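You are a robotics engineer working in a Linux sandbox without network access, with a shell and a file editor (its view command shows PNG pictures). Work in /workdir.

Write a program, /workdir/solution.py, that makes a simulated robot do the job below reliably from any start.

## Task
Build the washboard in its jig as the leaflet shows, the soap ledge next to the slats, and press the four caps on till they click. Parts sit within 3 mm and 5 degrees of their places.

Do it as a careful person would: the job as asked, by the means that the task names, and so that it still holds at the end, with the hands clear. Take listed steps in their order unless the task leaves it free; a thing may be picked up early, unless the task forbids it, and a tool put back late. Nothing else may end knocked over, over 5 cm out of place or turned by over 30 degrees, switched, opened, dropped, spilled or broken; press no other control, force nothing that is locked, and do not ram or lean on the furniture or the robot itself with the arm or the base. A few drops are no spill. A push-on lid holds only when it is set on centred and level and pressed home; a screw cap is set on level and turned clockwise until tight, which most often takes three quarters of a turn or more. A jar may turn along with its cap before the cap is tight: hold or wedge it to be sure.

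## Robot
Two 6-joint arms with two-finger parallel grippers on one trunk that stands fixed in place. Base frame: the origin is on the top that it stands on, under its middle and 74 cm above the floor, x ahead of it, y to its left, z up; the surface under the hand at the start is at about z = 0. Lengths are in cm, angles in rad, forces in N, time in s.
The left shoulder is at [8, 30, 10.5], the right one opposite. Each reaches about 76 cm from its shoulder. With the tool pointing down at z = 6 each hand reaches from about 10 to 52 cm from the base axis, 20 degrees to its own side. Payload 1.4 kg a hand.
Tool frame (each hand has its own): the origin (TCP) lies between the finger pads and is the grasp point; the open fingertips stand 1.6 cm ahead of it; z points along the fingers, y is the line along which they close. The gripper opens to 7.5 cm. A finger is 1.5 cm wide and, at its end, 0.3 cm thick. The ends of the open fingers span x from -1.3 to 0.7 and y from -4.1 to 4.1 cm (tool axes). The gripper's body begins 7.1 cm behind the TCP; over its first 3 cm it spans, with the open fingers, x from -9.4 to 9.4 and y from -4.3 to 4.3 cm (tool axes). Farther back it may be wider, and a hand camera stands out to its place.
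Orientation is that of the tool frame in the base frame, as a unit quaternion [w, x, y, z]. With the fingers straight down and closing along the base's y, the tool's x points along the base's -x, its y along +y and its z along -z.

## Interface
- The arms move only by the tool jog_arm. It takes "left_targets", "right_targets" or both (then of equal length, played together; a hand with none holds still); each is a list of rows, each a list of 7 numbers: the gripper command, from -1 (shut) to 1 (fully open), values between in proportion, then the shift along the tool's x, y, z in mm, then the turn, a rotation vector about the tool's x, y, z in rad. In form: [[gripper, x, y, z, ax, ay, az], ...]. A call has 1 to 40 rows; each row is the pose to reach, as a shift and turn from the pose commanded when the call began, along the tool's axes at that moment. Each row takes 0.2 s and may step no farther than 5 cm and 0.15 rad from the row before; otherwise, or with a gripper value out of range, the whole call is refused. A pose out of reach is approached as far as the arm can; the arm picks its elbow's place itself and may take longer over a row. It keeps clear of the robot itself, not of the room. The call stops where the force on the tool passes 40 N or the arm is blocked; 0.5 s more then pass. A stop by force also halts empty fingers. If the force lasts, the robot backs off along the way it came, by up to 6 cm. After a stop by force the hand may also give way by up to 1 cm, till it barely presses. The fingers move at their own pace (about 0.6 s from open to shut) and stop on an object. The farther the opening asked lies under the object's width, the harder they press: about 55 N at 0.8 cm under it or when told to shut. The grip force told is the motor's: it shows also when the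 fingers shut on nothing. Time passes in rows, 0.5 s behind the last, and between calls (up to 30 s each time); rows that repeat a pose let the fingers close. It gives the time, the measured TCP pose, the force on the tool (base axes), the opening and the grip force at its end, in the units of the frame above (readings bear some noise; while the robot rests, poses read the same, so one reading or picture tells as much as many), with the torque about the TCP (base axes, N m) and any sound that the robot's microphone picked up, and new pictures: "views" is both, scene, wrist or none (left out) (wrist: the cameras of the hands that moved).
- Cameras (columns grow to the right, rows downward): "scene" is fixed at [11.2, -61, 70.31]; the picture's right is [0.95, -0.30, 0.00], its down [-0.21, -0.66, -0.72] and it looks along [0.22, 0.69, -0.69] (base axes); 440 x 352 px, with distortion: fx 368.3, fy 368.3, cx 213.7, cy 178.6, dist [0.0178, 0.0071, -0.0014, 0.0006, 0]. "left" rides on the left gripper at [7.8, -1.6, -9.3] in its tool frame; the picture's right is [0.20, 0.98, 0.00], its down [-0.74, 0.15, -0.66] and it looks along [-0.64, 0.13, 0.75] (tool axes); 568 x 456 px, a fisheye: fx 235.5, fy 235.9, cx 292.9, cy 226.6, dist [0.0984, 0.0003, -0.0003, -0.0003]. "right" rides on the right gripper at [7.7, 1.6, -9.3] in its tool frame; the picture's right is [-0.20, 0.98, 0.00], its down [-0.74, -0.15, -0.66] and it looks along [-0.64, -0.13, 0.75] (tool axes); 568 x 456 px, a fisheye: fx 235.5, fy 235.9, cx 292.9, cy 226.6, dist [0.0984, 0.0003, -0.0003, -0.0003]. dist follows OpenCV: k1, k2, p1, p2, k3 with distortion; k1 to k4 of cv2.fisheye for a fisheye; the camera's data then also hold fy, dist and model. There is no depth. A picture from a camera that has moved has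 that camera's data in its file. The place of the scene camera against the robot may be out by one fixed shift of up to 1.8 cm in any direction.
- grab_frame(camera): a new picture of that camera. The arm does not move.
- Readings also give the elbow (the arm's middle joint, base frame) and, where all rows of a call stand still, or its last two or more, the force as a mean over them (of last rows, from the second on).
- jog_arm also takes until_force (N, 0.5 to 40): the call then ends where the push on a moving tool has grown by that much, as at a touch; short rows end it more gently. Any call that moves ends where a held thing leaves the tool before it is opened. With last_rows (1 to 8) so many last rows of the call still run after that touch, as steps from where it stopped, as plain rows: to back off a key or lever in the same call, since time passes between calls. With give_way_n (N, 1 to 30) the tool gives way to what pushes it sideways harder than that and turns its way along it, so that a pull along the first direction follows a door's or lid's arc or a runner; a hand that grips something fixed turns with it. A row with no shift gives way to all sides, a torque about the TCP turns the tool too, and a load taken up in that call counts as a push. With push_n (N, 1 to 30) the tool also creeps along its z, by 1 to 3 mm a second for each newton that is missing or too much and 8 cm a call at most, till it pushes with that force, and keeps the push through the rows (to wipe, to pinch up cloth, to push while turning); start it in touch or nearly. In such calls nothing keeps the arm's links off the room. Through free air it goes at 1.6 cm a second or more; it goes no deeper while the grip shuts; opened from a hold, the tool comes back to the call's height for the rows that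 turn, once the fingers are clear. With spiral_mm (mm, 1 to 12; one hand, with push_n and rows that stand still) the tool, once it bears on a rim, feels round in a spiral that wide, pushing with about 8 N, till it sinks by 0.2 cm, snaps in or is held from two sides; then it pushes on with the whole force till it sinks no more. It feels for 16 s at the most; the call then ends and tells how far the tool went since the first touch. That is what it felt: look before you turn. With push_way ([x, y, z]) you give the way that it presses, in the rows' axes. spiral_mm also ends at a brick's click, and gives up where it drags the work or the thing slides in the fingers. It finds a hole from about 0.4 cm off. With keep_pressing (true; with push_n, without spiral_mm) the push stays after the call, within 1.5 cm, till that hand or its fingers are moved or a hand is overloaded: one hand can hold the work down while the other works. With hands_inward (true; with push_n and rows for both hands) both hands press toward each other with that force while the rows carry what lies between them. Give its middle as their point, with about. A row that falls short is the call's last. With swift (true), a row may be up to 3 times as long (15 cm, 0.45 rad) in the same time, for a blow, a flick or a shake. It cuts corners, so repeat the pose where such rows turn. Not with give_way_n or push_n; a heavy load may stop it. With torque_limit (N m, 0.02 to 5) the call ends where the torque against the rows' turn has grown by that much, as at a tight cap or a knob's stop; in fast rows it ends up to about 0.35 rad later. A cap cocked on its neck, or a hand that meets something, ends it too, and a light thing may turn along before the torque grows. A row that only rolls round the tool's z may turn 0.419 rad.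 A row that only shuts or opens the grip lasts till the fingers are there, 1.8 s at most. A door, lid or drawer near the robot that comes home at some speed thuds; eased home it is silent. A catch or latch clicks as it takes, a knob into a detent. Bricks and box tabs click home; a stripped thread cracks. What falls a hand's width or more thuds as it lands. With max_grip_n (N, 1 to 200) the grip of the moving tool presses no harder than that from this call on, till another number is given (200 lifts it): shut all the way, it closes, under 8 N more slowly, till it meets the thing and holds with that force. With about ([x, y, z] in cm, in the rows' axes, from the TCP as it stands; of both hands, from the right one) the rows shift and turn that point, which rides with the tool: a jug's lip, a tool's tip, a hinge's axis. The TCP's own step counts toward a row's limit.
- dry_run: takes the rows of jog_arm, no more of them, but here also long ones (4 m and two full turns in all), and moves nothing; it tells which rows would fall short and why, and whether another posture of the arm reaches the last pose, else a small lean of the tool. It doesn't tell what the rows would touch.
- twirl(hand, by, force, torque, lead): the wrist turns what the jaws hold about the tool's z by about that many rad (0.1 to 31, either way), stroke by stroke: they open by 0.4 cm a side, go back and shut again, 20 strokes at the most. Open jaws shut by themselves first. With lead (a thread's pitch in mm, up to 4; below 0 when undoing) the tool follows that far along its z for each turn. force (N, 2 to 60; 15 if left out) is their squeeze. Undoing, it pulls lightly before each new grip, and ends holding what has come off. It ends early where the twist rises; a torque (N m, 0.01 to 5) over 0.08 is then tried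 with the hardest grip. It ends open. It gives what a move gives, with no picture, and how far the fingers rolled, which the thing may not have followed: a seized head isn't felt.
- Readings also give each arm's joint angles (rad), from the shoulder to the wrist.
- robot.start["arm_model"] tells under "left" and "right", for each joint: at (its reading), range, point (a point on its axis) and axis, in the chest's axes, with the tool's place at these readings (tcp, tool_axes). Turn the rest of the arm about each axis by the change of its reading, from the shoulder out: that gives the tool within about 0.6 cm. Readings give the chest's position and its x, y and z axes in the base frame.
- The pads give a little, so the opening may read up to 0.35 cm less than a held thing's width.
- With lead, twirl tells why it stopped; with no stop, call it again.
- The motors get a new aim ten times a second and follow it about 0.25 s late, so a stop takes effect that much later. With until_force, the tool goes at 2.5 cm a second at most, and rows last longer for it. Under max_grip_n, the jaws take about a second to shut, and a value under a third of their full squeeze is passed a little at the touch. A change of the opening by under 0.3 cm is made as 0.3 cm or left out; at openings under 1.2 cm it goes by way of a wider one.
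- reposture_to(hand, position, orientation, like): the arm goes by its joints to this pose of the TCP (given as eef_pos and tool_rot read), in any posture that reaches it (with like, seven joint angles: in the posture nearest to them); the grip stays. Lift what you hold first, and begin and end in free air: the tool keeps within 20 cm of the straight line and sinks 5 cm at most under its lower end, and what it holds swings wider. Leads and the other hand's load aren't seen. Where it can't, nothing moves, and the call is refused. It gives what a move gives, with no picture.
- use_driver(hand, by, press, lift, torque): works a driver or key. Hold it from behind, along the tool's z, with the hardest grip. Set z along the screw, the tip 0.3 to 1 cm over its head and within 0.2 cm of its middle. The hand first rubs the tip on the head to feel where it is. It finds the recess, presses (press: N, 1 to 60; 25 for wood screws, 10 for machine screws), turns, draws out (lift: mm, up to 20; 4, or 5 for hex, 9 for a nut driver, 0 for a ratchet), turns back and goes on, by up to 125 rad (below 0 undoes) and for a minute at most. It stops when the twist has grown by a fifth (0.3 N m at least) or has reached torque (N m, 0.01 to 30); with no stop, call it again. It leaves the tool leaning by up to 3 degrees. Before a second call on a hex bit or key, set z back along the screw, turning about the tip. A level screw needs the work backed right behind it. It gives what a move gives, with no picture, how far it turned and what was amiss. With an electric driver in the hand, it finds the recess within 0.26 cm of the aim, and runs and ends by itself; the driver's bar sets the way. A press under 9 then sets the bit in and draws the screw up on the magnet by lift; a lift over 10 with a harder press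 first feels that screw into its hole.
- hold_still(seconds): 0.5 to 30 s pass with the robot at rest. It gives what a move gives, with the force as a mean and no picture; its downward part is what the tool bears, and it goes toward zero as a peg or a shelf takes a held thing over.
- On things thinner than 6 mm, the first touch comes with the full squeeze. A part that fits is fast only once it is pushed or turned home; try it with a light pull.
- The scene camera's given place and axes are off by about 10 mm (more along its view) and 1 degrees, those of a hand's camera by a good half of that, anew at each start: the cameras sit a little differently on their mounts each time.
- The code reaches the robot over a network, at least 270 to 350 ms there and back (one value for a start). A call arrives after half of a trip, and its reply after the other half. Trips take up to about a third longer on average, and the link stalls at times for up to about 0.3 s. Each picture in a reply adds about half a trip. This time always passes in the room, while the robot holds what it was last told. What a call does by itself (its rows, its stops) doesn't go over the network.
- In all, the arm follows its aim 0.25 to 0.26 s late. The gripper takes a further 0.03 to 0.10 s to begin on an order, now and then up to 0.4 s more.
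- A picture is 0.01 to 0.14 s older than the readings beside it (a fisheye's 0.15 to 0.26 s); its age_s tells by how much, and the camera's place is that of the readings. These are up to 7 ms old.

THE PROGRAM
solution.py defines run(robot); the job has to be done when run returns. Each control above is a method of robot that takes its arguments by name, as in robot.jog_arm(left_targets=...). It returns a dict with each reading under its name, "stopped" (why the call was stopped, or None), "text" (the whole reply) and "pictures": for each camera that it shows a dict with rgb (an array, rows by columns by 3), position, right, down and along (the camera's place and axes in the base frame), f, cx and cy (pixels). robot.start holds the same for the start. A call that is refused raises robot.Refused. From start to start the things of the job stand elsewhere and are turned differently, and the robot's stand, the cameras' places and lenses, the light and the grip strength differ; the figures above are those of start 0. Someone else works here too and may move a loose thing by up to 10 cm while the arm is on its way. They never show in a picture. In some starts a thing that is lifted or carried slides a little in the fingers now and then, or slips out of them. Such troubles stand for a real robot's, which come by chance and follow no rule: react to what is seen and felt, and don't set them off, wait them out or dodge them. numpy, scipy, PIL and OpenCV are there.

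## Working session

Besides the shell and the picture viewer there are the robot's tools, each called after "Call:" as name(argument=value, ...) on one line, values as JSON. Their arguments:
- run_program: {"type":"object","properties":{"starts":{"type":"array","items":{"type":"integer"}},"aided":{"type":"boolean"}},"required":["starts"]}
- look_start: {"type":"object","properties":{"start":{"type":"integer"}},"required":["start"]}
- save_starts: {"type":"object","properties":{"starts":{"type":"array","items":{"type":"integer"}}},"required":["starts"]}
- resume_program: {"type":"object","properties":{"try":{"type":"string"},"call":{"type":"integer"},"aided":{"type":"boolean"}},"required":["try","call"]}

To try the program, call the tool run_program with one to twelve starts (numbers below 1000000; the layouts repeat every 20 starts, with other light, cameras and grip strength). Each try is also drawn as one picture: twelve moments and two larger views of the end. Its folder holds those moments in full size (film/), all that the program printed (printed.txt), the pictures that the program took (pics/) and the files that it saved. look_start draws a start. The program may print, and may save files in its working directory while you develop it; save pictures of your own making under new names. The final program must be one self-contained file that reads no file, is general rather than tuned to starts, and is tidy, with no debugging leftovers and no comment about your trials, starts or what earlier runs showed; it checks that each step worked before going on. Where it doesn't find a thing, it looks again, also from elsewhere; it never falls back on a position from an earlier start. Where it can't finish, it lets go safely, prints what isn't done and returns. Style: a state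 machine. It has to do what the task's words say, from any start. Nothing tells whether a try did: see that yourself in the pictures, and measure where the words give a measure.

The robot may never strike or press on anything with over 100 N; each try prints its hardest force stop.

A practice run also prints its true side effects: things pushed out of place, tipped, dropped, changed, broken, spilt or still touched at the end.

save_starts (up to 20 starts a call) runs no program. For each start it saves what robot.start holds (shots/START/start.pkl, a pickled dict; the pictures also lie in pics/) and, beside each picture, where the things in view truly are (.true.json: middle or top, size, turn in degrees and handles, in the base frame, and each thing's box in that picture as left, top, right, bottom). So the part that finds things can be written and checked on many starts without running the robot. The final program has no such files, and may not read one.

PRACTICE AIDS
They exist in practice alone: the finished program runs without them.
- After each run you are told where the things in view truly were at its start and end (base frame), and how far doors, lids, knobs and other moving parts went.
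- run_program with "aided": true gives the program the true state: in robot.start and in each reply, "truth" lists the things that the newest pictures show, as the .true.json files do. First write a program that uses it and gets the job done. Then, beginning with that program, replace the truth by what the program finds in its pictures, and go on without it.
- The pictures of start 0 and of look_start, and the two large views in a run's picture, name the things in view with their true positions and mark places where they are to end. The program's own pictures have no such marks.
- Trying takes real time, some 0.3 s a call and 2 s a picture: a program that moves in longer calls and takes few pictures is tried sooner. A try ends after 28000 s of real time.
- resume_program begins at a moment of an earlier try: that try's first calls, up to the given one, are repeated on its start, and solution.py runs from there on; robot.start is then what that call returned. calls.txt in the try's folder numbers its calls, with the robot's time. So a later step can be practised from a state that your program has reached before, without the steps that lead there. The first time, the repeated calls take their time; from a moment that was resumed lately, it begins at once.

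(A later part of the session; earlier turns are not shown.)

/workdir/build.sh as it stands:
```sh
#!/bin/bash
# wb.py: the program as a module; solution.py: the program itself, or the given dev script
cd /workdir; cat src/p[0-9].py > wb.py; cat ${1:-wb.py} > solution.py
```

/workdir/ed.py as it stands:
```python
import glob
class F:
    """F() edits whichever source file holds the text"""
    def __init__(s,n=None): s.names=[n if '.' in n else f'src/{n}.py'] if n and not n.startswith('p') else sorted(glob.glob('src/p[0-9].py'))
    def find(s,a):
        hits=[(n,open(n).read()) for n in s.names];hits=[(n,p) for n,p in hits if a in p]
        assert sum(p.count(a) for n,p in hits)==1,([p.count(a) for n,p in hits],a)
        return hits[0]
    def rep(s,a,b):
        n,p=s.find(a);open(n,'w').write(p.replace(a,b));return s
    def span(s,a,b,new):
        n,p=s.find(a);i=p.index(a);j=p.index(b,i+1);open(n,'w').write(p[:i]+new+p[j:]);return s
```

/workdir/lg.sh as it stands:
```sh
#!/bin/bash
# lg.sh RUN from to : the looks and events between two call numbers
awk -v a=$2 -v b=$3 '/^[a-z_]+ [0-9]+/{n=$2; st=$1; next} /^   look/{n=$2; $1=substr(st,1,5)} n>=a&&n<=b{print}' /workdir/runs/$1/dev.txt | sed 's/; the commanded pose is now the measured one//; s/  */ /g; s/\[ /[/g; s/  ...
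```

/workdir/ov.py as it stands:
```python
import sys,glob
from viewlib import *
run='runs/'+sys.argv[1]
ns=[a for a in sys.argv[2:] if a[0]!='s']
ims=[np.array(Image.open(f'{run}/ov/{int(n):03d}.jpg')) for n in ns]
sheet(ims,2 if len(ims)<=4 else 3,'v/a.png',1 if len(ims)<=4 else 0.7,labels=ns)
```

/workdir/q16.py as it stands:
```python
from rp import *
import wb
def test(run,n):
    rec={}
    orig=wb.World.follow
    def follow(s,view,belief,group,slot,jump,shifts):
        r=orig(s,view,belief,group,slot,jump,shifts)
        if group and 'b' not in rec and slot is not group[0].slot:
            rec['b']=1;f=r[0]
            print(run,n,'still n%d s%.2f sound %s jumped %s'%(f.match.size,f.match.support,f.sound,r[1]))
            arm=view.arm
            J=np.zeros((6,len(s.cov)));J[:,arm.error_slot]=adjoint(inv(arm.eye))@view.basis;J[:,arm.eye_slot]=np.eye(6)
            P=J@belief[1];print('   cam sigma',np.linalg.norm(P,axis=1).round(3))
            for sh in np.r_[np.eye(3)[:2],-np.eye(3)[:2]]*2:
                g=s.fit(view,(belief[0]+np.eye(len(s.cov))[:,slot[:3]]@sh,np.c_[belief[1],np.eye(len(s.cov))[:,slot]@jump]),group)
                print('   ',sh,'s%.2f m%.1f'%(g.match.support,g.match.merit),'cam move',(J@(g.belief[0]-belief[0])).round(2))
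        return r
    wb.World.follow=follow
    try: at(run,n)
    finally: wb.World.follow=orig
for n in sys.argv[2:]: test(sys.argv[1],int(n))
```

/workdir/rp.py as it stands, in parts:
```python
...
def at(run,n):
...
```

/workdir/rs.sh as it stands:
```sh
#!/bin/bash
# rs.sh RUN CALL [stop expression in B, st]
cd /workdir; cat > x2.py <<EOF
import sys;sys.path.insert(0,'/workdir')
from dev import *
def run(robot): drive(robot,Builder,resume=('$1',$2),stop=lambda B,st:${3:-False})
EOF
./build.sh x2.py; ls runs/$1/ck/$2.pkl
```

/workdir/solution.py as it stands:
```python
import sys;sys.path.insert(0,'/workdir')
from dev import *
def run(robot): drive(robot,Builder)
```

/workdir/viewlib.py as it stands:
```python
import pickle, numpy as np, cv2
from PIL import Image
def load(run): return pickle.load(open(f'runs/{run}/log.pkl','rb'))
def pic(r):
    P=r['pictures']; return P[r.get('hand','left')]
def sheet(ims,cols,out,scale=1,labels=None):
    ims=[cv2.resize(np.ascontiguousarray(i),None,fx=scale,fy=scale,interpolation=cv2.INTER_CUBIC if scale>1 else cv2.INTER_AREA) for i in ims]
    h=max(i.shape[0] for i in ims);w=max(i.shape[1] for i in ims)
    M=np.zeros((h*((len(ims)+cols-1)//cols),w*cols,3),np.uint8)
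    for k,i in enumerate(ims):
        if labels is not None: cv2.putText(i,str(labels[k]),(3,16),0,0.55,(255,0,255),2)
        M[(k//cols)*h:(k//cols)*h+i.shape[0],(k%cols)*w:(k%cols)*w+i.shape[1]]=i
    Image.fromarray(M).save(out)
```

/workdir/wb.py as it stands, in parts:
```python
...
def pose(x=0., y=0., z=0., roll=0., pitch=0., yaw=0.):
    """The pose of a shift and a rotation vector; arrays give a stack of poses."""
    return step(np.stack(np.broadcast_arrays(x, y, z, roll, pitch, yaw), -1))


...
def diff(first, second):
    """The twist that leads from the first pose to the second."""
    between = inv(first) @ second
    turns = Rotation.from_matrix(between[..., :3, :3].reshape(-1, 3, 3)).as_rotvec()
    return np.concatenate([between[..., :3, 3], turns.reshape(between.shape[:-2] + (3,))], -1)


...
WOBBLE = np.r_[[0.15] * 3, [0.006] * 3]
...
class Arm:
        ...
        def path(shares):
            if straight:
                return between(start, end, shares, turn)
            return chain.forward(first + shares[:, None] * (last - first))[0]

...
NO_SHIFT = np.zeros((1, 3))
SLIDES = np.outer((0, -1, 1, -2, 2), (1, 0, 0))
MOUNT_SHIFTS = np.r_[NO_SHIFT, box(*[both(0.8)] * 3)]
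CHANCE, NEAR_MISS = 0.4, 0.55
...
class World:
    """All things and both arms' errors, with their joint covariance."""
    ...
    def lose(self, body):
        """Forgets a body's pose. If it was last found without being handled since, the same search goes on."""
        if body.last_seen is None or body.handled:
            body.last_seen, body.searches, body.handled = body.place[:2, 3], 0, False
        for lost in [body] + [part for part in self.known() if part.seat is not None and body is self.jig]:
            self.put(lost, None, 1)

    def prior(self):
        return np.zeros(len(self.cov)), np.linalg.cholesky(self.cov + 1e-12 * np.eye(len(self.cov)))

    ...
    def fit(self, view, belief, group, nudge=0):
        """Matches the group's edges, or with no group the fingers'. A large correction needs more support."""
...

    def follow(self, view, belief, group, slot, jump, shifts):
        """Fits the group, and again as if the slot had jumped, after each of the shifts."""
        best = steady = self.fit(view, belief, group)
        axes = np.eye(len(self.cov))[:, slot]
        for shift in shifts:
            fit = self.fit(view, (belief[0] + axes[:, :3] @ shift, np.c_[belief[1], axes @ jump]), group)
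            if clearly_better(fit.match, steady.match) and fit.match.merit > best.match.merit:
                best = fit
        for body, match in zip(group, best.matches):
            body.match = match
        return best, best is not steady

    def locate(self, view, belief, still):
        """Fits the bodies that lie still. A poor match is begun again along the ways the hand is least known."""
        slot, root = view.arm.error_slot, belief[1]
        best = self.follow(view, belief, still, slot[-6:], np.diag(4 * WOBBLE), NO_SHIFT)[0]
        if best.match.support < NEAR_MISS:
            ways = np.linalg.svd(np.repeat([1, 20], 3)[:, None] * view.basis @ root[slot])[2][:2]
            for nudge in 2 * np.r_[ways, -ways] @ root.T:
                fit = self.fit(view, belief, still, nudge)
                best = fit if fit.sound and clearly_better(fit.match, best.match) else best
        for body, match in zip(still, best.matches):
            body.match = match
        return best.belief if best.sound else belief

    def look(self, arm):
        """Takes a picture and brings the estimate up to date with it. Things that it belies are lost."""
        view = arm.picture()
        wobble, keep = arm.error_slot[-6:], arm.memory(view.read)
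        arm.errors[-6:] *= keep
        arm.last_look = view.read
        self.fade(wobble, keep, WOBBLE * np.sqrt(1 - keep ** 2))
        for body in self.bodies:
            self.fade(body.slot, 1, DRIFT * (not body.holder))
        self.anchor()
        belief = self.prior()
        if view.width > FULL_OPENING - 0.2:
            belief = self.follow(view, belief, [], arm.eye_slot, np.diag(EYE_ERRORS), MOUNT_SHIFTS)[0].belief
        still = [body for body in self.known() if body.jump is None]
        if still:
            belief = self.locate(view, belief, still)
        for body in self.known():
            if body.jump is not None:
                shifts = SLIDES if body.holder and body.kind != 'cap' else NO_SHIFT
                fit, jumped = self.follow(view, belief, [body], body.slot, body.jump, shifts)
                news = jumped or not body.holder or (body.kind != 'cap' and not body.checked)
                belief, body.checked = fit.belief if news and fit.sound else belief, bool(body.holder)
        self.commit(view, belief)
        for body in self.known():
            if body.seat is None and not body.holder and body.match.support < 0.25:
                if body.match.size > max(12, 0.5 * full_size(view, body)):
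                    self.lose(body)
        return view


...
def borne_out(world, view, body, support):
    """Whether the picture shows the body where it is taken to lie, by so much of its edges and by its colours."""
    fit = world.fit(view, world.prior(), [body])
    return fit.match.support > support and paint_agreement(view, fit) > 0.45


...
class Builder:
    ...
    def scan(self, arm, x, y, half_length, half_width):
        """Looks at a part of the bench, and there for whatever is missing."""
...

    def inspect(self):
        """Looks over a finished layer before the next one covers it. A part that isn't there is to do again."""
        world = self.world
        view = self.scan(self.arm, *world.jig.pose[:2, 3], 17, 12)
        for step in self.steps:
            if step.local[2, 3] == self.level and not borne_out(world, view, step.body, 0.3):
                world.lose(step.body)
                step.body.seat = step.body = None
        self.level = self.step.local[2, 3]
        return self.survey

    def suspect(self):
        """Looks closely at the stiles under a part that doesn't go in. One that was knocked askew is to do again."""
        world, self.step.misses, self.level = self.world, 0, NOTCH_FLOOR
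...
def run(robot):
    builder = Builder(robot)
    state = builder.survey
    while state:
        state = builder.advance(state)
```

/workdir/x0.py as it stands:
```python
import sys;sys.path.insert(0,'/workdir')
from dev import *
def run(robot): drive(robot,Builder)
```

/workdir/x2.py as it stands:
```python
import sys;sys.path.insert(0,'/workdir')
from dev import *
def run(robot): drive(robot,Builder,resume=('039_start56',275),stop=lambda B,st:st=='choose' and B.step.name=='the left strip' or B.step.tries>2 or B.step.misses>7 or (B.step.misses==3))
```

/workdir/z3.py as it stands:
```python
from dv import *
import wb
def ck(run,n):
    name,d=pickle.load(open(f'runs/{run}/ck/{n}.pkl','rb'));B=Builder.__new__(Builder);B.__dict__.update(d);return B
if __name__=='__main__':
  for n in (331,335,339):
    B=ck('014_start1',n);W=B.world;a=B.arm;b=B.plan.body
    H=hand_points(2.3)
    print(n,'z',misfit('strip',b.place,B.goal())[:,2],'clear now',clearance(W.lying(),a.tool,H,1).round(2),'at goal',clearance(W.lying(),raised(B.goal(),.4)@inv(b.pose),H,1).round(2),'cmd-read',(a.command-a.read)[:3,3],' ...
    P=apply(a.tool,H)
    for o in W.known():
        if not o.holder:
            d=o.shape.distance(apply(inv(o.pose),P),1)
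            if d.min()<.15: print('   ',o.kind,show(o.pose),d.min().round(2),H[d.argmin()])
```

```bash
cd /workdir && W=150 ./lg.sh 047_start81 255 280; W=150 ./lg.sh 047_start87 314 350; python ov.py 047_start81 265 267 270 276
```

```text
carry 256 r slat n124 s.69 off [-3.14 .8 4.77 .17 .12 -.49] G [-.12 .01 .07 .06 .05 -.02] j410 s.68
carry 258 r slat n119 s.67 off [.02 -0. 2.18 .23 .41 .06] G [-.12 .01 .07 .06 .05 -.02] j267 s.71
align 260 r slat n125 s.62 off [.07 .07 1.19 .02 .19 .08] G [-.12 .01 .07 .06 .05 -.02] j260 s.70
lower 263 r slat n127 s.57 off [.12 -0. -.01 -.09 -.08 .05] G [-.12 .01 .07 .06 .05 -.02] j268 s.72
check 267 r slat n150 s.63 off [.12 .01 -.01 -.11 .14 -.07] j355 s.72
inspe 270 r
 WEAK slat n87 s.25
 LOSE slat [39. -7.2 2.6 -0. .1 89.5] n87 s.25
find 272 r
 found slat [39.3 -7. 3.9 -123.3 -1.9 -91.] n199 s.69
 LOSE slat [39.3 -7. 3.9 -123.3 -1.9 -91.] n163 s.61
 TROUBLE slat 2, choose: no part can be gripped as it seems to lie
find 276 r
 WEAK slat n88 s.29
find 278 r
 found slat [38.8 -7.1 2.5 -15.8 1.4 -90.8] n201 s.70
== slat 2 right seat at [38.8 -7.1 2.5 -15.8 1.4 -90.8] cost 1.9 grip [2.1 0. 2.7 -0. -24. 180.] t 780.6
check 314 r strip n177 s.69 off [-.02 -.08 .03 .26 -.03 -.13] j101 s.79
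== the left strip left seat at [36.3 26.4 1.5 -.1 0. -1.7] cost 2.2 grip [-1.6 0. 2. -0. -24. -0.] t 862.9
exami 317 l strip n116 s.81 off [1.67 .18 3.93 -.42 .04 .18] j66 s.78
reach 319 l strip n125 s.74 off [.86 .13 1.89 -.17 .17 .08] j49 s.75
reach 321 l strip n108 s.74 off [.1 .05 .05 -.06 .11 -.07] j38 s.70
carry 324 l strip n98 s.66 off [-4.13 26.57 -.63 .11 .63 -1.11] G [-.08 .01 -.07 .08 .11 .07] j47 s.73
carry 326 l strip n97 s.69 off [-3.7 21.87 3.77 -.03 .9 -1.18] G [-.08 .01 -.07 .08 .11 .07] j85 s.76
carry 328 l strip n98 s.71 off [-3. 17.36 3.68 .15 .85 -1.4] G [-.08 .01 -.07 .08 .11 .07] j103 s.77
carry 330 l strip n100 s.73 off [-2.27 12.77 3.51 .01 .79 -1.54] G [-.08 .01 -.07 .08 .11 .07] j117 s.75
carry 332 l strip n99 s.73 off [-1.49 7.88 3.62 -.03 .75 -1.05] G [-.08 .01 -.07 .08 .11 .07] j129 s.68
carry 334 l strip n100 s.80 off [-.77 3.57 3.66 -.26 .72 -.99] G [-.08 .01 -.07 .08 .11 .07] j10 s.80
carry 336 l strip n100 s.82 off [-.11 -0. 3.12 .02 .01 -.27] G [-.08 .01 -.07 .08 .11 .07] j7 s.62
align 338 l strip n101 s.77 off [-1.04 .07 2.05 .21 -.53 -.41] G [-.95 .01 .06 .07 -.85 .01] j7 s.64
align 340 l strip n97 s.81 off [1. .05 2.2 -.16 .6 -.05] G [-.02 .01 .1 .07 -.27 -0.] j8 s.72
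 TROUBLE the left strip, align: the part does not get over its seat
carry 342 l strip n102 s.80 off [1.58 -10.25 5.13 -.16 -.18 -.27] G [-.54 -0. -.02 .03 -1.12 -.27] j37 s.71
carry 344 l strip n100 s.72 off [.8 -5.88 5.49 .19 -.12 -.11] G [-.54 -0. -.02 .03 -1.12 -.27] j113 s.58
carry 346 l strip n101 s.77 off [.08 0. 1.82 -.21 -.19 .07] G [-.54 -0. -.02 .03 -1.12 -.27] j112 s.62
align 348 l strip n102 s.78 off [.01 -.01 .63 .02 0. -.07] G [-.54 -0. -.02 .03 -1.12 -.27] j110 s.55
lower 350 l strip n100 s.78 off [.04 -.03 -.06 -.11 -.18 -0.] G [-.54 -0. -.02 .03 -1.12 -.27] j106 s.53Traceback (most recent call last):
  File "/workdir/ov.py", line 5, in <module>
    ims=[np.array(Image.open(f'{run}/ov/{int(n):03d}.jpg')) for n in ns]
                  ~~~~~~~~~~^^^^^^^^^^^^^^^^^^^^^^^^^^^^^^
    fp = builtins.open(filename, "rb")
FileNotFoundError: [Errno 2] No such file or directory: 'runs/047_start81/ov/265.jpg'
```

View /workdir/v/a.png

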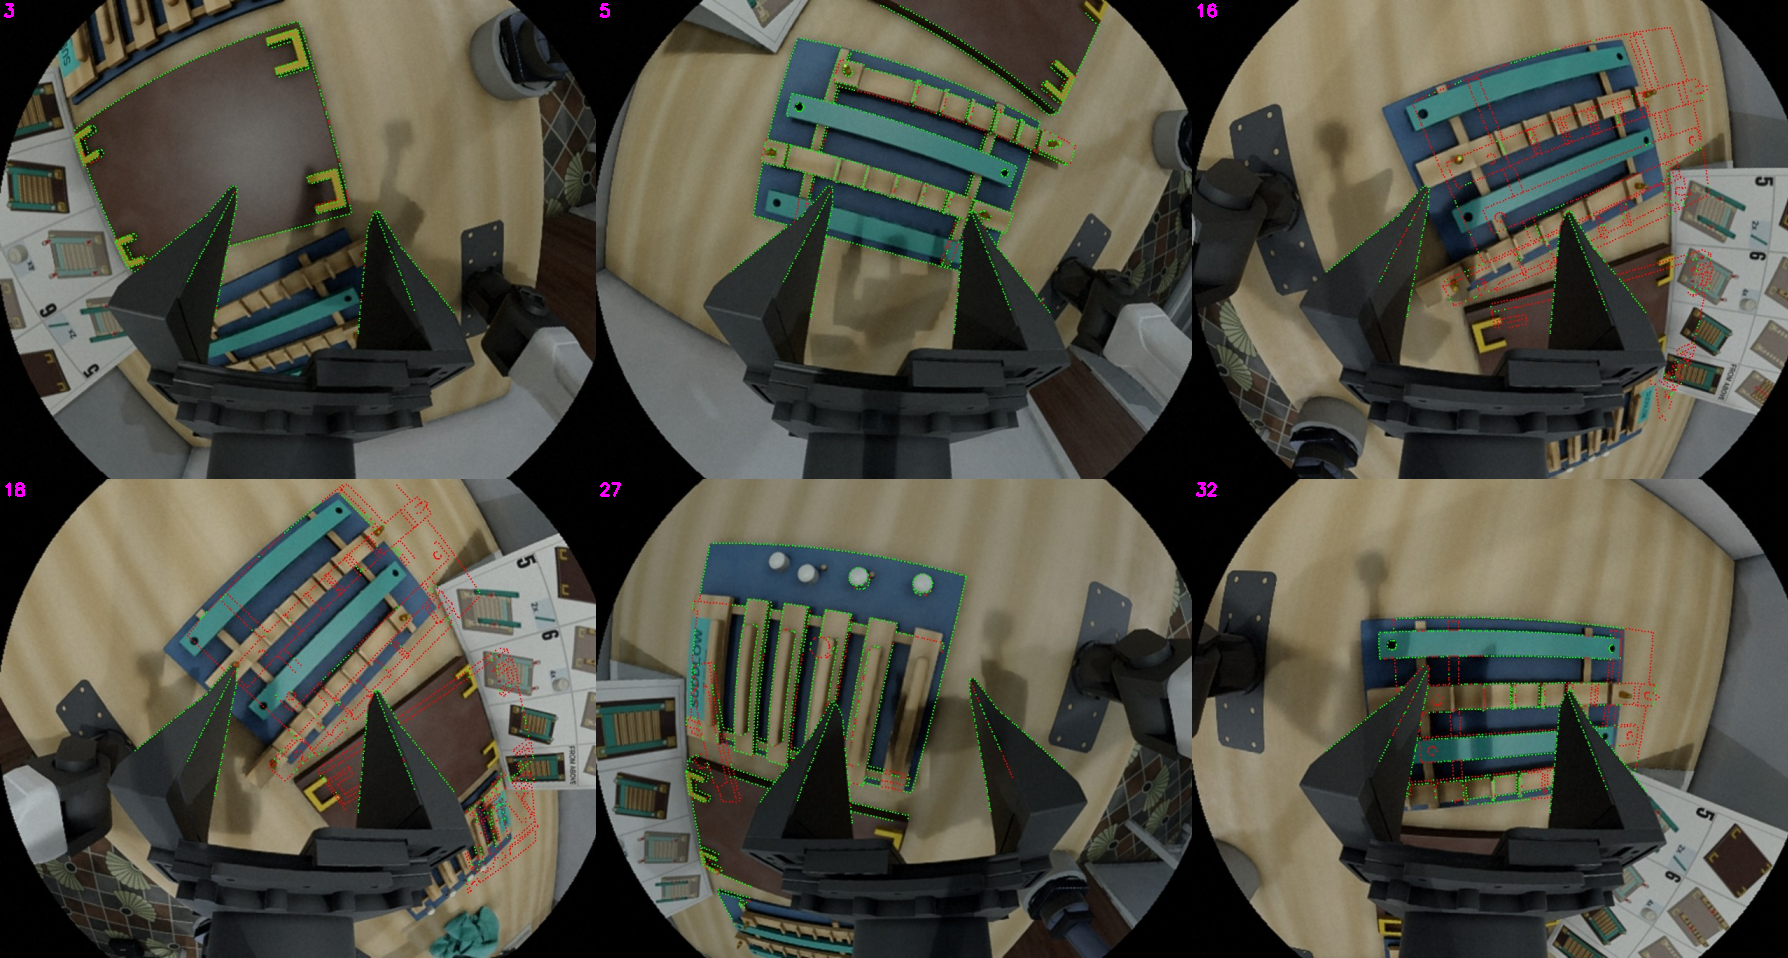

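```bash
cd /workdir && python - <<'EOF'
from viewlib import *
ims=[np.array(Image.open(f'runs/{r}/ov/{n:03d}.jpg')) for r,n in (('047_start81',270),('047_start81',276),('047_start87',338),('047_start87',340))]
sheet(ims,2,'v/a.png',1,labels=['270','276','338','340'])
EOF
```

```text
(no output)
```

View /workdir/v/a.png

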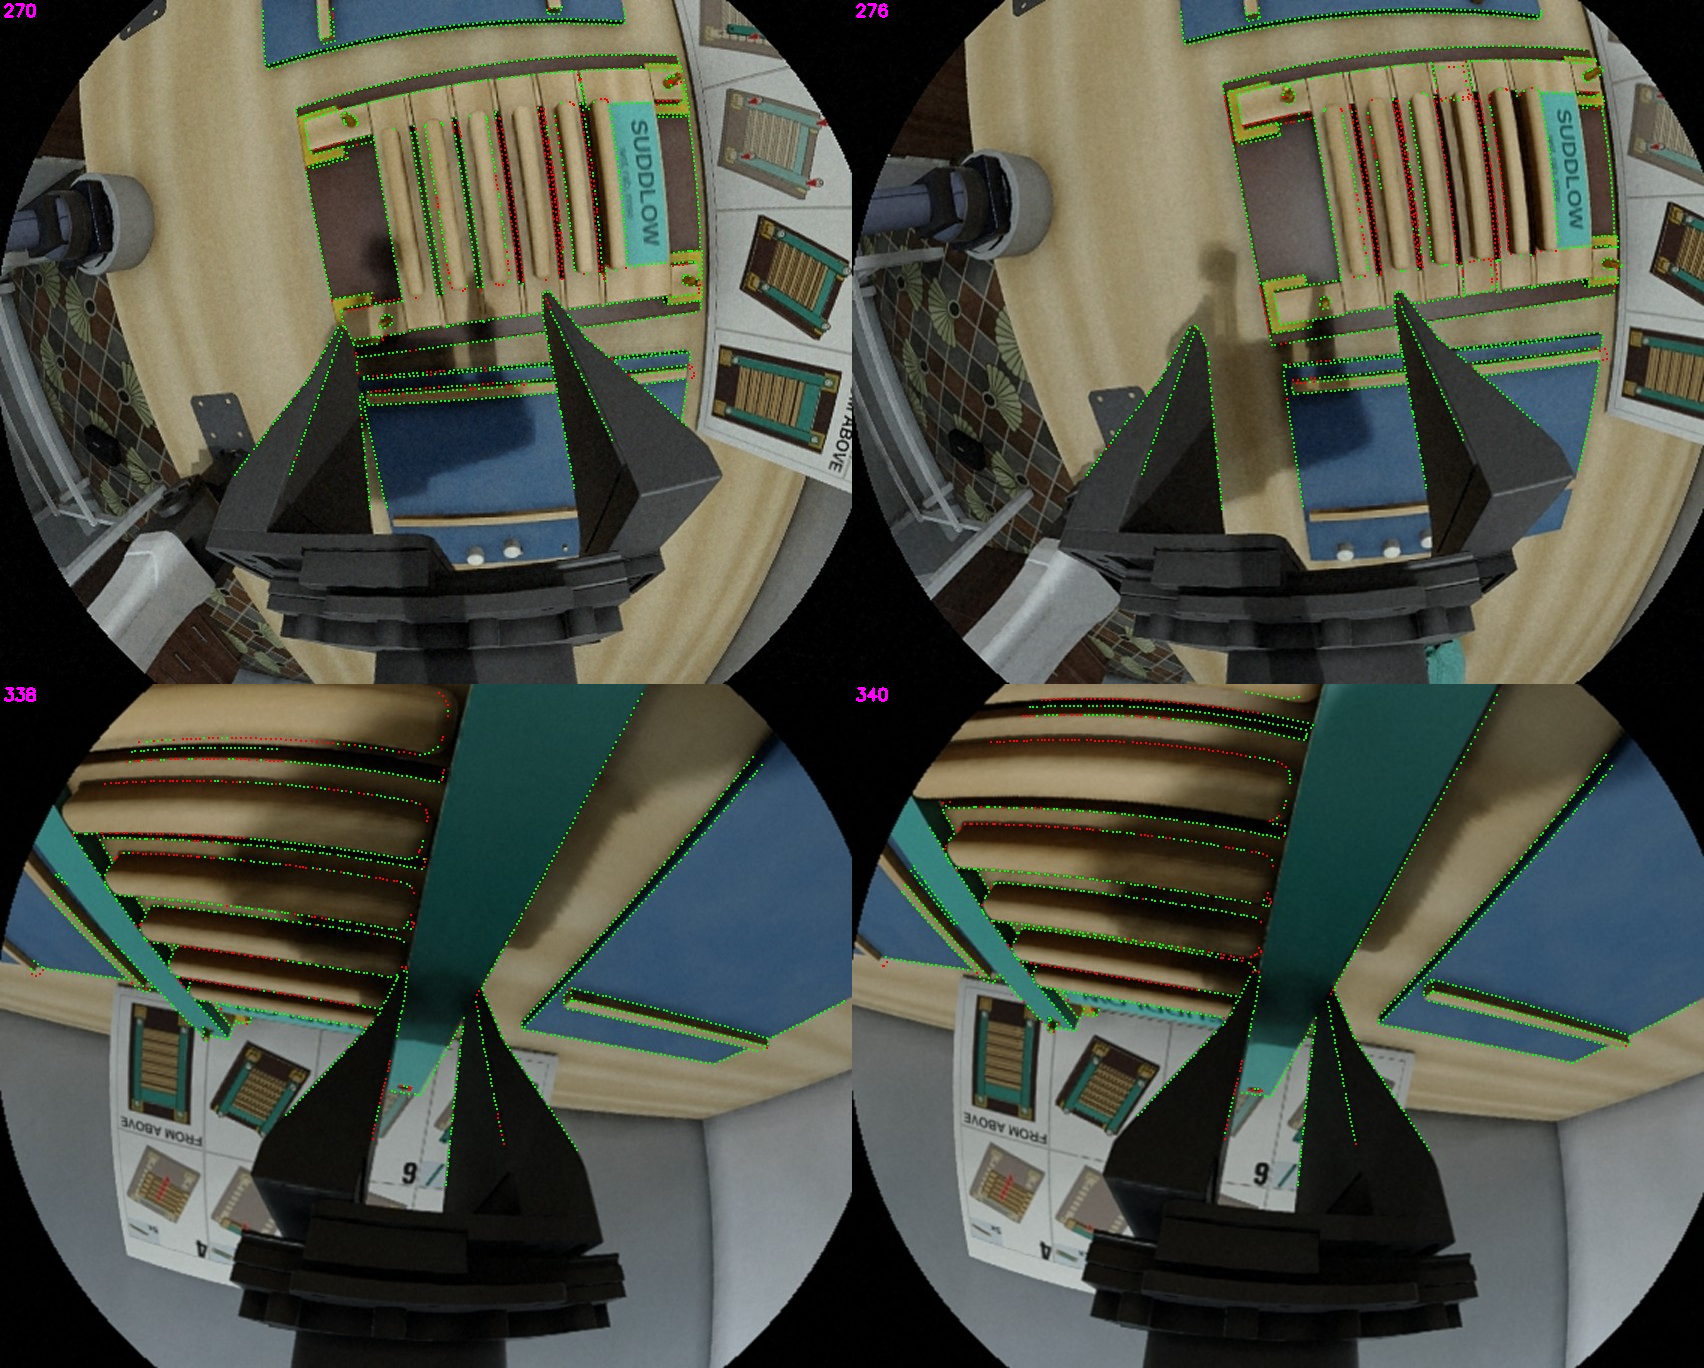

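```bash
cd /workdir && cat > q19.py <<'EOF'
import glob,re,numpy as np
for f in sorted(glob.glob('runs/03[4-9]_*/dev.txt')+glob.glob('runs/04[5-9]_*/dev.txt')+glob.glob('runs/05*/dev.txt')):
    st='';seq=[];cap=True
    for l in list(open(f))+['== x']:
        m=re.match(r'([a-z_]+) (\d+)',l)
        if m: st=m.group(1)
        if l.startswith('=='):
            if not cap and seq:
                xs=np.r_[0,[s[2][0] for s in seq]]
                if np.abs(np.diff(xs)).max()>0.45:
                    o=[];prev=np.zeros(6)
                    for s in seq:
                        if np.abs(s[2][:3]-prev[:3]).max()>0.25: o.append('%s@%s %s'%(s[0][0],s[1],' '.join('%.1f'%x for x in s[2][[0,2,4]])))
                        if s[0]=='lower': o.append('L')
                        prev=s[2]
                    print(f.split('/')[1][:3]+f.split('/')[1][9:],kind,' | '.join(o)[:150])
            seq=[];cap='cap' in l
        m=re.match(r'   look (\d+) (.) (\w+) (?:board )?n\d+ s([\d.]+).* G \[([^\]]*)\]',l)
        if m: seq.append((st,m.group(1),np.array(m.group(5).split(),float),m.group(4)));kind=m.group(3)
EOF
python q19.py | sed 's/0\.\([0-9]\)/.\1/g'
```

```text
03446 strip c@240 .5 -.0 1.4 | l@248 .2 .6 4.5 | L | L
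03447 strip a@245 -1.7 .2 -1.4 | a@247 -2.4 .3 -2.5 | l@251 -2.1 .6 -8.3 | L | l@259 .1 1.1 -13.5 | L | L
03455 strip l@237 -1.8 .3 -2.3 | L | c@240 -.1 .4 -3.9 | L
03457 strip l@240 .9 .1 .5 | L | a@242 -.0 .1 -.1 | L
03861 strip c@265 -.8 -.0 -1.3 | a@267 -.0 -.1 -1.6 | L
03956 slat c@202 .5 -.7 3.4 | l@207 .5 -1.0 1.5 | L
03956 strip c@507 .4 -.2 -.3 | L
03956 strip c@532 .0 1.0 2.5 | a@536 -.7 1.0 1.6 | L | L | L | L | l@568 -.9 1.8 5.9 | L | L | c@578 -.7 2.0 6.7 | L
03966 strip l@308 .4 -.1 1.3 | L | L | L | a@322 -.1 .5 3.6 | a@324 .6 .3 4.3 | L | l@334 .9 .8 8.4 | L | l@340 1.1 1.1 11.2 | L | l@348 .9 1.2 11.4 | L
04569 strip c@229 .2 1.3 9.1 | a@231 .5 3.0 21.0 | a@233 1.1 4.6 32.6 | L
04586 slat a@202 -.6 -.0 -1.0 | L | l@210 .1 .1 -2.7 | L | a@214 -.6 .2 -3.1 | L
04669 strip c@310 -1.7 .1 -.6 | c@320 -.0 .0 .3 | L
04675 strip c@353 2.8 -.2 -.7 | L
04678 strip c@279 -.7 .1 -.5 | c@297 -.1 .1 -.3 | L
04787 strip a@338 -.9 .1 -.8 | a@340 -.0 .1 -.3 | c@342 -.5 -.0 -1.1 | L
04789 strip c@275 -.7 .0 -.6 | c@279 .1 -.1 -.4 | L
```

```bash
cd /workdir && cat > q20.py <<'EOF'
from rp import *
import wb
def test(run,n):
    orig=wb.World.follow
    def follow(s,view,belief,group,slot,jump,shifts):
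        if len(group)==1 and group[0].holder:
            st=s.fit(view,belief,group);axes=np.eye(len(s.cov))[:,slot];o=[]
            for sh in shifts:
                f=s.fit(view,(belief[0]+axes[:,:3]@sh,np.c_[belief[1],axes@jump]),group)
                o.append('%+.1f:%5.1f'%(f.belief[0][slot][0],f.match.merit-st.match.merit))
            print(run[:3],run[9:],n,'n%d s%.2f |'%(st.match.size,st.match.support),'  '.join(o))
        return orig(s,view,belief,group,slot,jump,shifts)
    wb.World.follow=follow
    try: at(run,n)
    finally: wb.World.follow=orig
for r,s,n in ((34,47,245),(34,47,247),(34,55,237),(34,57,240),(38,61,265),(39,66,324),(45,86,202),(46,69,310),(46,75,353),(46,78,279),(47,87,338),(47,87,340),(47,89,275),(39,56,202),(39,56,536),(45,56,186)):
    try: test('%03d_start%d'%(r,s),n)
    except Exception as e: print(r,s,n,repr(e))
EOF
python q20.py
```

```text
034 47 245 n151 s0.66 | -0.0:  0.6  -1.0: -2.6  -0.0:  0.5  -1.7:  5.4  +1.5:-24.1
034 47 247 n152 s0.63 | -0.0:  5.6  -1.0: -1.2  +1.4:-24.5  -1.7:  8.2  +1.7:-18.6
034 55 237 n172 s0.25 | +0.1: 48.0  -1.0: 35.4  +1.2: 36.4  -1.6: 44.8  +1.9: 33.6
034 57 240 n202 s0.48 | -0.0:  1.0  -0.7: -1.8  +0.9: 17.8  -1.8: -6.9  +1.5: 11.0
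038 61 265 n179 s0.65 | +0.0: -1.1  -0.8:  0.4  +0.5: -8.4  -1.5: -1.8  +1.6:-27.9
039 66 324 n179 s0.66 | -0.1:  8.5  -0.3:  7.4  +0.0:  8.6  -0.4:  6.4  +1.6: -6.3
045 86 202 n96 s0.64 | -0.5:  2.8  -0.6:  3.9  +0.0: -0.7  -1.6: -9.0  +2.2:-13.6
046 69 310 n219 s0.59 | +0.0:  0.3  -0.8:  1.8  +1.4:-23.5  -1.7: 11.4  +1.4:-22.6
046 75 353 n155 s0.50 | -0.0: -0.5  -1.0:-15.0  +1.4: -9.2  -1.6: -9.3  +2.9: 34.2
046 78 279 n140 s0.67 | +0.0:  7.6  -0.7: 12.0  +0.7:  6.1  -1.8: 10.4  +2.1:  5.2
047 87 338 n81 s0.78 | -0.0:  2.8  -0.9:  3.7  +0.9: -2.4  -1.7:  1.6  +1.8:-13.3
047 87 340 n34 s0.52 | +0.1: 26.0  -0.7: 25.1  +0.9: 19.0  -1.6: 14.2  +1.9:  6.3
047 89 275 n128 s0.72 | +0.0:  0.3  -0.9:  2.6  +0.7:-10.1  -1.6:  0.2  +1.6:-20.7
039 56 202 n119 s0.27 | +0.5: 20.7  -0.8:  6.1  +0.5: 33.2  -1.8: 15.5  +1.9: 10.8
039 56 536 n143 s0.47 | -0.3:  3.2  -0.7:  9.0  +0.6: -2.5  -2.1: -3.5  +1.6: -9.3
045 56 186 n152 s0.39 | +0.3: 27.3  +0.4: 34.6  +0.3: 13.1  -2.8:  4.5  +2.2: -9.3
```

```bash
cd /workdir && cat > /tmp/e.py <<'EOF'
import sys; sys.path.insert(0,'/workdir')
from ed import F
F().rep('''    def follow(self, view, belief, group, slot, jump, shifts):
        """Fits the group, and again as if the slot had jumped, after each of the shifts."""''','''    def follow(self, view, belief, group, slot, jump, shifts=NO_SHIFT, toll=0):
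        """Fits the group, and again as if the slot had jumped, after each of the shifts.

        Each cm that it comes to have moved lengthwise costs the toll in merit.
        """''')
F().rep('''np.c_[belief[1], axes @ jump]), group)
''','''np.c_[belief[1], axes @ jump]), group)
            fit.match.merit -= toll * abs((fit.belief[0] - belief[0])[slot[0]])
''')
F().rep('''np.diag(4 * WOBBLE), NO_SHIFT)[0]''','''np.diag(4 * WOBBLE))[0]''')
F().rep('''                shifts = SLIDES if body.holder and body.kind != 'cap' else NO_SHIFT
                fit, jumped = self.follow(view, belief, [body], body.slot, body.jump, shifts)
''','''                sliding = (SLIDES, SLIDE_TOLL) if body.holder and body.kind != 'cap' else ()
                fit, jumped = self.follow(view, belief, [body], body.slot, body.jump, *sliding)
''')
F().rep('''SLIDES = np.outer((0, -1, 1, -2, 2), (1, 0, 0))
''','''SLIDES, SLIDE_TOLL = np.outer((0, -1, 1, -2, 2), (1, 0, 0)), 7
''')
F().span('''    def inspect(self):''','''        self.level = self.step.local[2, 3]''','''    def inspect(self):
        """Looks over a finished layer before the next one covers it, and again at each part that seems amiss.

        A part that isn't there is to do again.
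        """
        world, layer = self.world, [step for step in self.steps if step.local[2, 3] == self.level]
        view = self.scan(self.arm, *world.jig.pose[:2, 3], 17, 12)
        for step, frame in [(step, step.body.pose) for step in layer if not borne_out(world, view, step.body, 0.3)]:
            view = self.scan(self.arm, *frame[:2, 3], *np.abs(frame[:2, :2]) @ step.body.shape.high[:2])
            if not borne_out(world, view, step.body, 0.3):
                world.lose(step.body)
                step.body.seat = step.body = None
''')
EOF
python /tmp/e.py; ./rs.sh 047_start81 267 "st=='examine'"; awk 'length>120' wb.py; sed -i 's/def follow(s,view,belief,group,slot,jump,shifts)/def follow(s,view,belief,group,slot,jump,shifts=NO_SHIFT,toll=0)/; s/orig(s,view,belief,group,slot,jump,shifts)/orig(s,view,belief,group,slot,jump,shifts,toll)/' q16.py q20.py
```

```text
runs/047_start81/ck/267.pkl
```

Call:
resume_program(try="047_start81", call=267)

```text
start 81: the program ran to its end; ended at 749 s after 5 calls; force stops 0; side effects: none; picture: runs/048_start81/film.png
truly, at the start (base frame, cm): notched stile middle [36.2, 20.9, 3.3], turned -93.0 degrees; cover strip middle [36.5, 26.0, 2.1], turned -93.0 degrees; notched stile middle [35.6, 10.5, 3.3], turned -93.0 degrees; cover strip middle [35.9, 15.7, 2.1], turned -93.0 degrees; ribbed slat middle [25.5, -28.9, 2.4], turned -93.0 degrees; ribbed slat middle [29.9, -29.1, 2.4], turned -93.0 degrees; ribbed slat middle [34.3, -29.4, 2.4], turned -93.0 degrees; ribbed slat middle [38.7, -29.6, 2.4], turned -93.0 degrees; ribbed slat middle [43.1, -29.8, 2.4], turned -93.0 degrees; name board middle [49.4, -30.2, 2.4], turned -93.0 degrees; stud cap middle [26.5, -41.8, 1.6], turned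 87.0 degrees; stud cap middle [31.5, -42.0, 1.6], turned 87.0 degrees; stud cap middle [35.5, -41.2, 1.6], turned -38.0 degrees; stud cap middle [44.3, -49.6, 0.9], turned 143.0 degrees; stile board middle [36.1, 18.3, 0.8], turned -93.0 degrees; teal t-shirt middle [32.2, -69.9, 3.5], its own corners (two of the hem, then the upper outer ends) [[34.7, -75.9, 0.1], [29.9, -70.8, 0.1], [33.3, -59.3, 0.1], [36.1, -67.5, 0.1]], the middle of its top edge [34.3, -68.3, 7.7], 17% lying open
truly, at the end (base frame, cm): notched stile middle [38.5, 0.3, 3.5], turned -90.0 degrees; cover strip middle [36.5, 26.0, 2.1], turned -93.0 degrees; notched stile middle [38.5, -14.3, 3.5], turned -90.0 degrees; cover strip middle [35.9, 15.7, 2.1], turned -93.0 degrees; ribbed slat middle [30.8, -6.9, 3.4], turned -90.0 degrees; ribbed slat middle [33.8, -6.9, 3.4], turned -90.0 degrees; ribbed slat middle [42.8, -6.9, 3.4], turned -90.0 degrees; ribbed slat middle [39.8, -6.9, 3.4], turned -90.0 degrees; ribbed slat middle [36.8, -6.9, 3.4], turned -90.0 degrees; name board middle [47.3, -6.9, 3.4], turned -90.0 degrees; stud cap middle [35.5, -41.2, 1.6], turned -38.0 degrees; stud cap middle [44.3, -49.6, 0.9], turned 143.0 degrees; washboard jig middle [38.5, -7.0, 1.3], turned -90.0 degrees; washboard leaflet middle [65.2, -9.3, 13.3], turned -90.0 degrees; slat board middle [38.0, -32.6, 0.8], turned -93.0 degrees; stile board middle [36.1, 18.3, 0.8], turned -93.0 degrees
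```

```bash
cd /workdir && cat runs/048_start81/dev.txt | cut -c1-140; ls runs/048_start81/ov; python ov.py 048_start81 270 272; python - <<'EOF'
import sys;sys.argv=['x']
from rp import *
for n in (270,272):
    B,v=at('048_start81',n);W=B.world
    print(n,v.camera[:3,3].round(1),[ '%.2f'%W.fit(v,W.prior(),[s.body]).match.support for s in B.steps[2:8]])
EOF
```

```text
inspect 267 
   look 270 r 
   WEAK slat n88 s0.29
   look 272 r 
survey 272 
choose 272 cpu 4
== the right strip right seat at [35.2 15.6  1.5  0.3 -0.1 -4.2] cost 2.2 grip [ -4.7   0.    2.   -0.  -30.   -0. ] t 748.5
examine 272 
270.jpg
272.jpg
270 [34.2 -9.6 28.9] ['0.72', '0.38', '0.28', '0.56', '0.81', '0.82']
272 [42.1 -5.3 21.2] ['0.69', '0.73', '0.71', '0.72', '0.67', '0.64']
```

View /workdir/v/a.png

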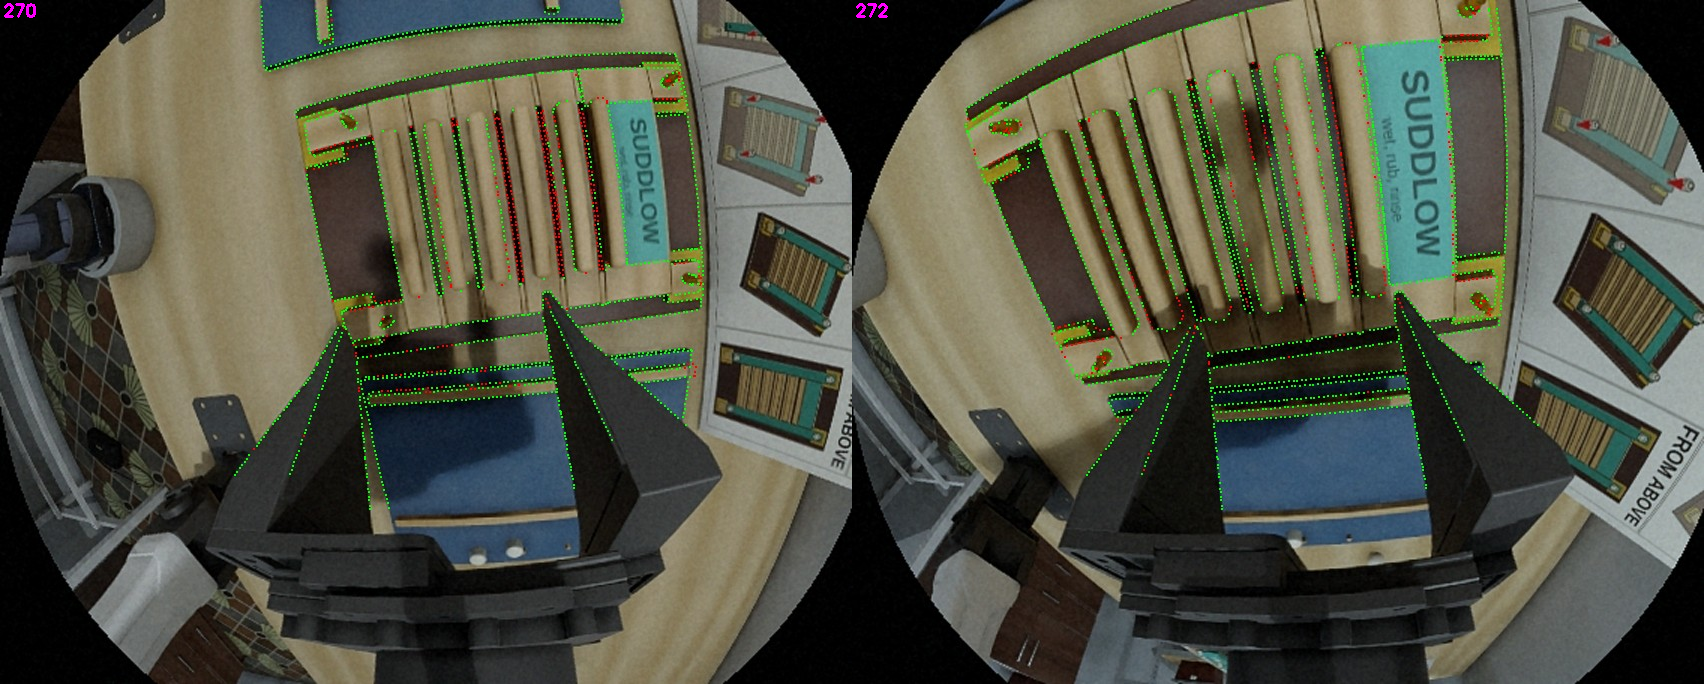

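```bash
cd /workdir && ./build.sh x0.py && rm -rf src_v8 && cp -r src src_v8 && df -h . | tail -1
```

```text
/dev/vda        252G   68G   14G  84% /
```

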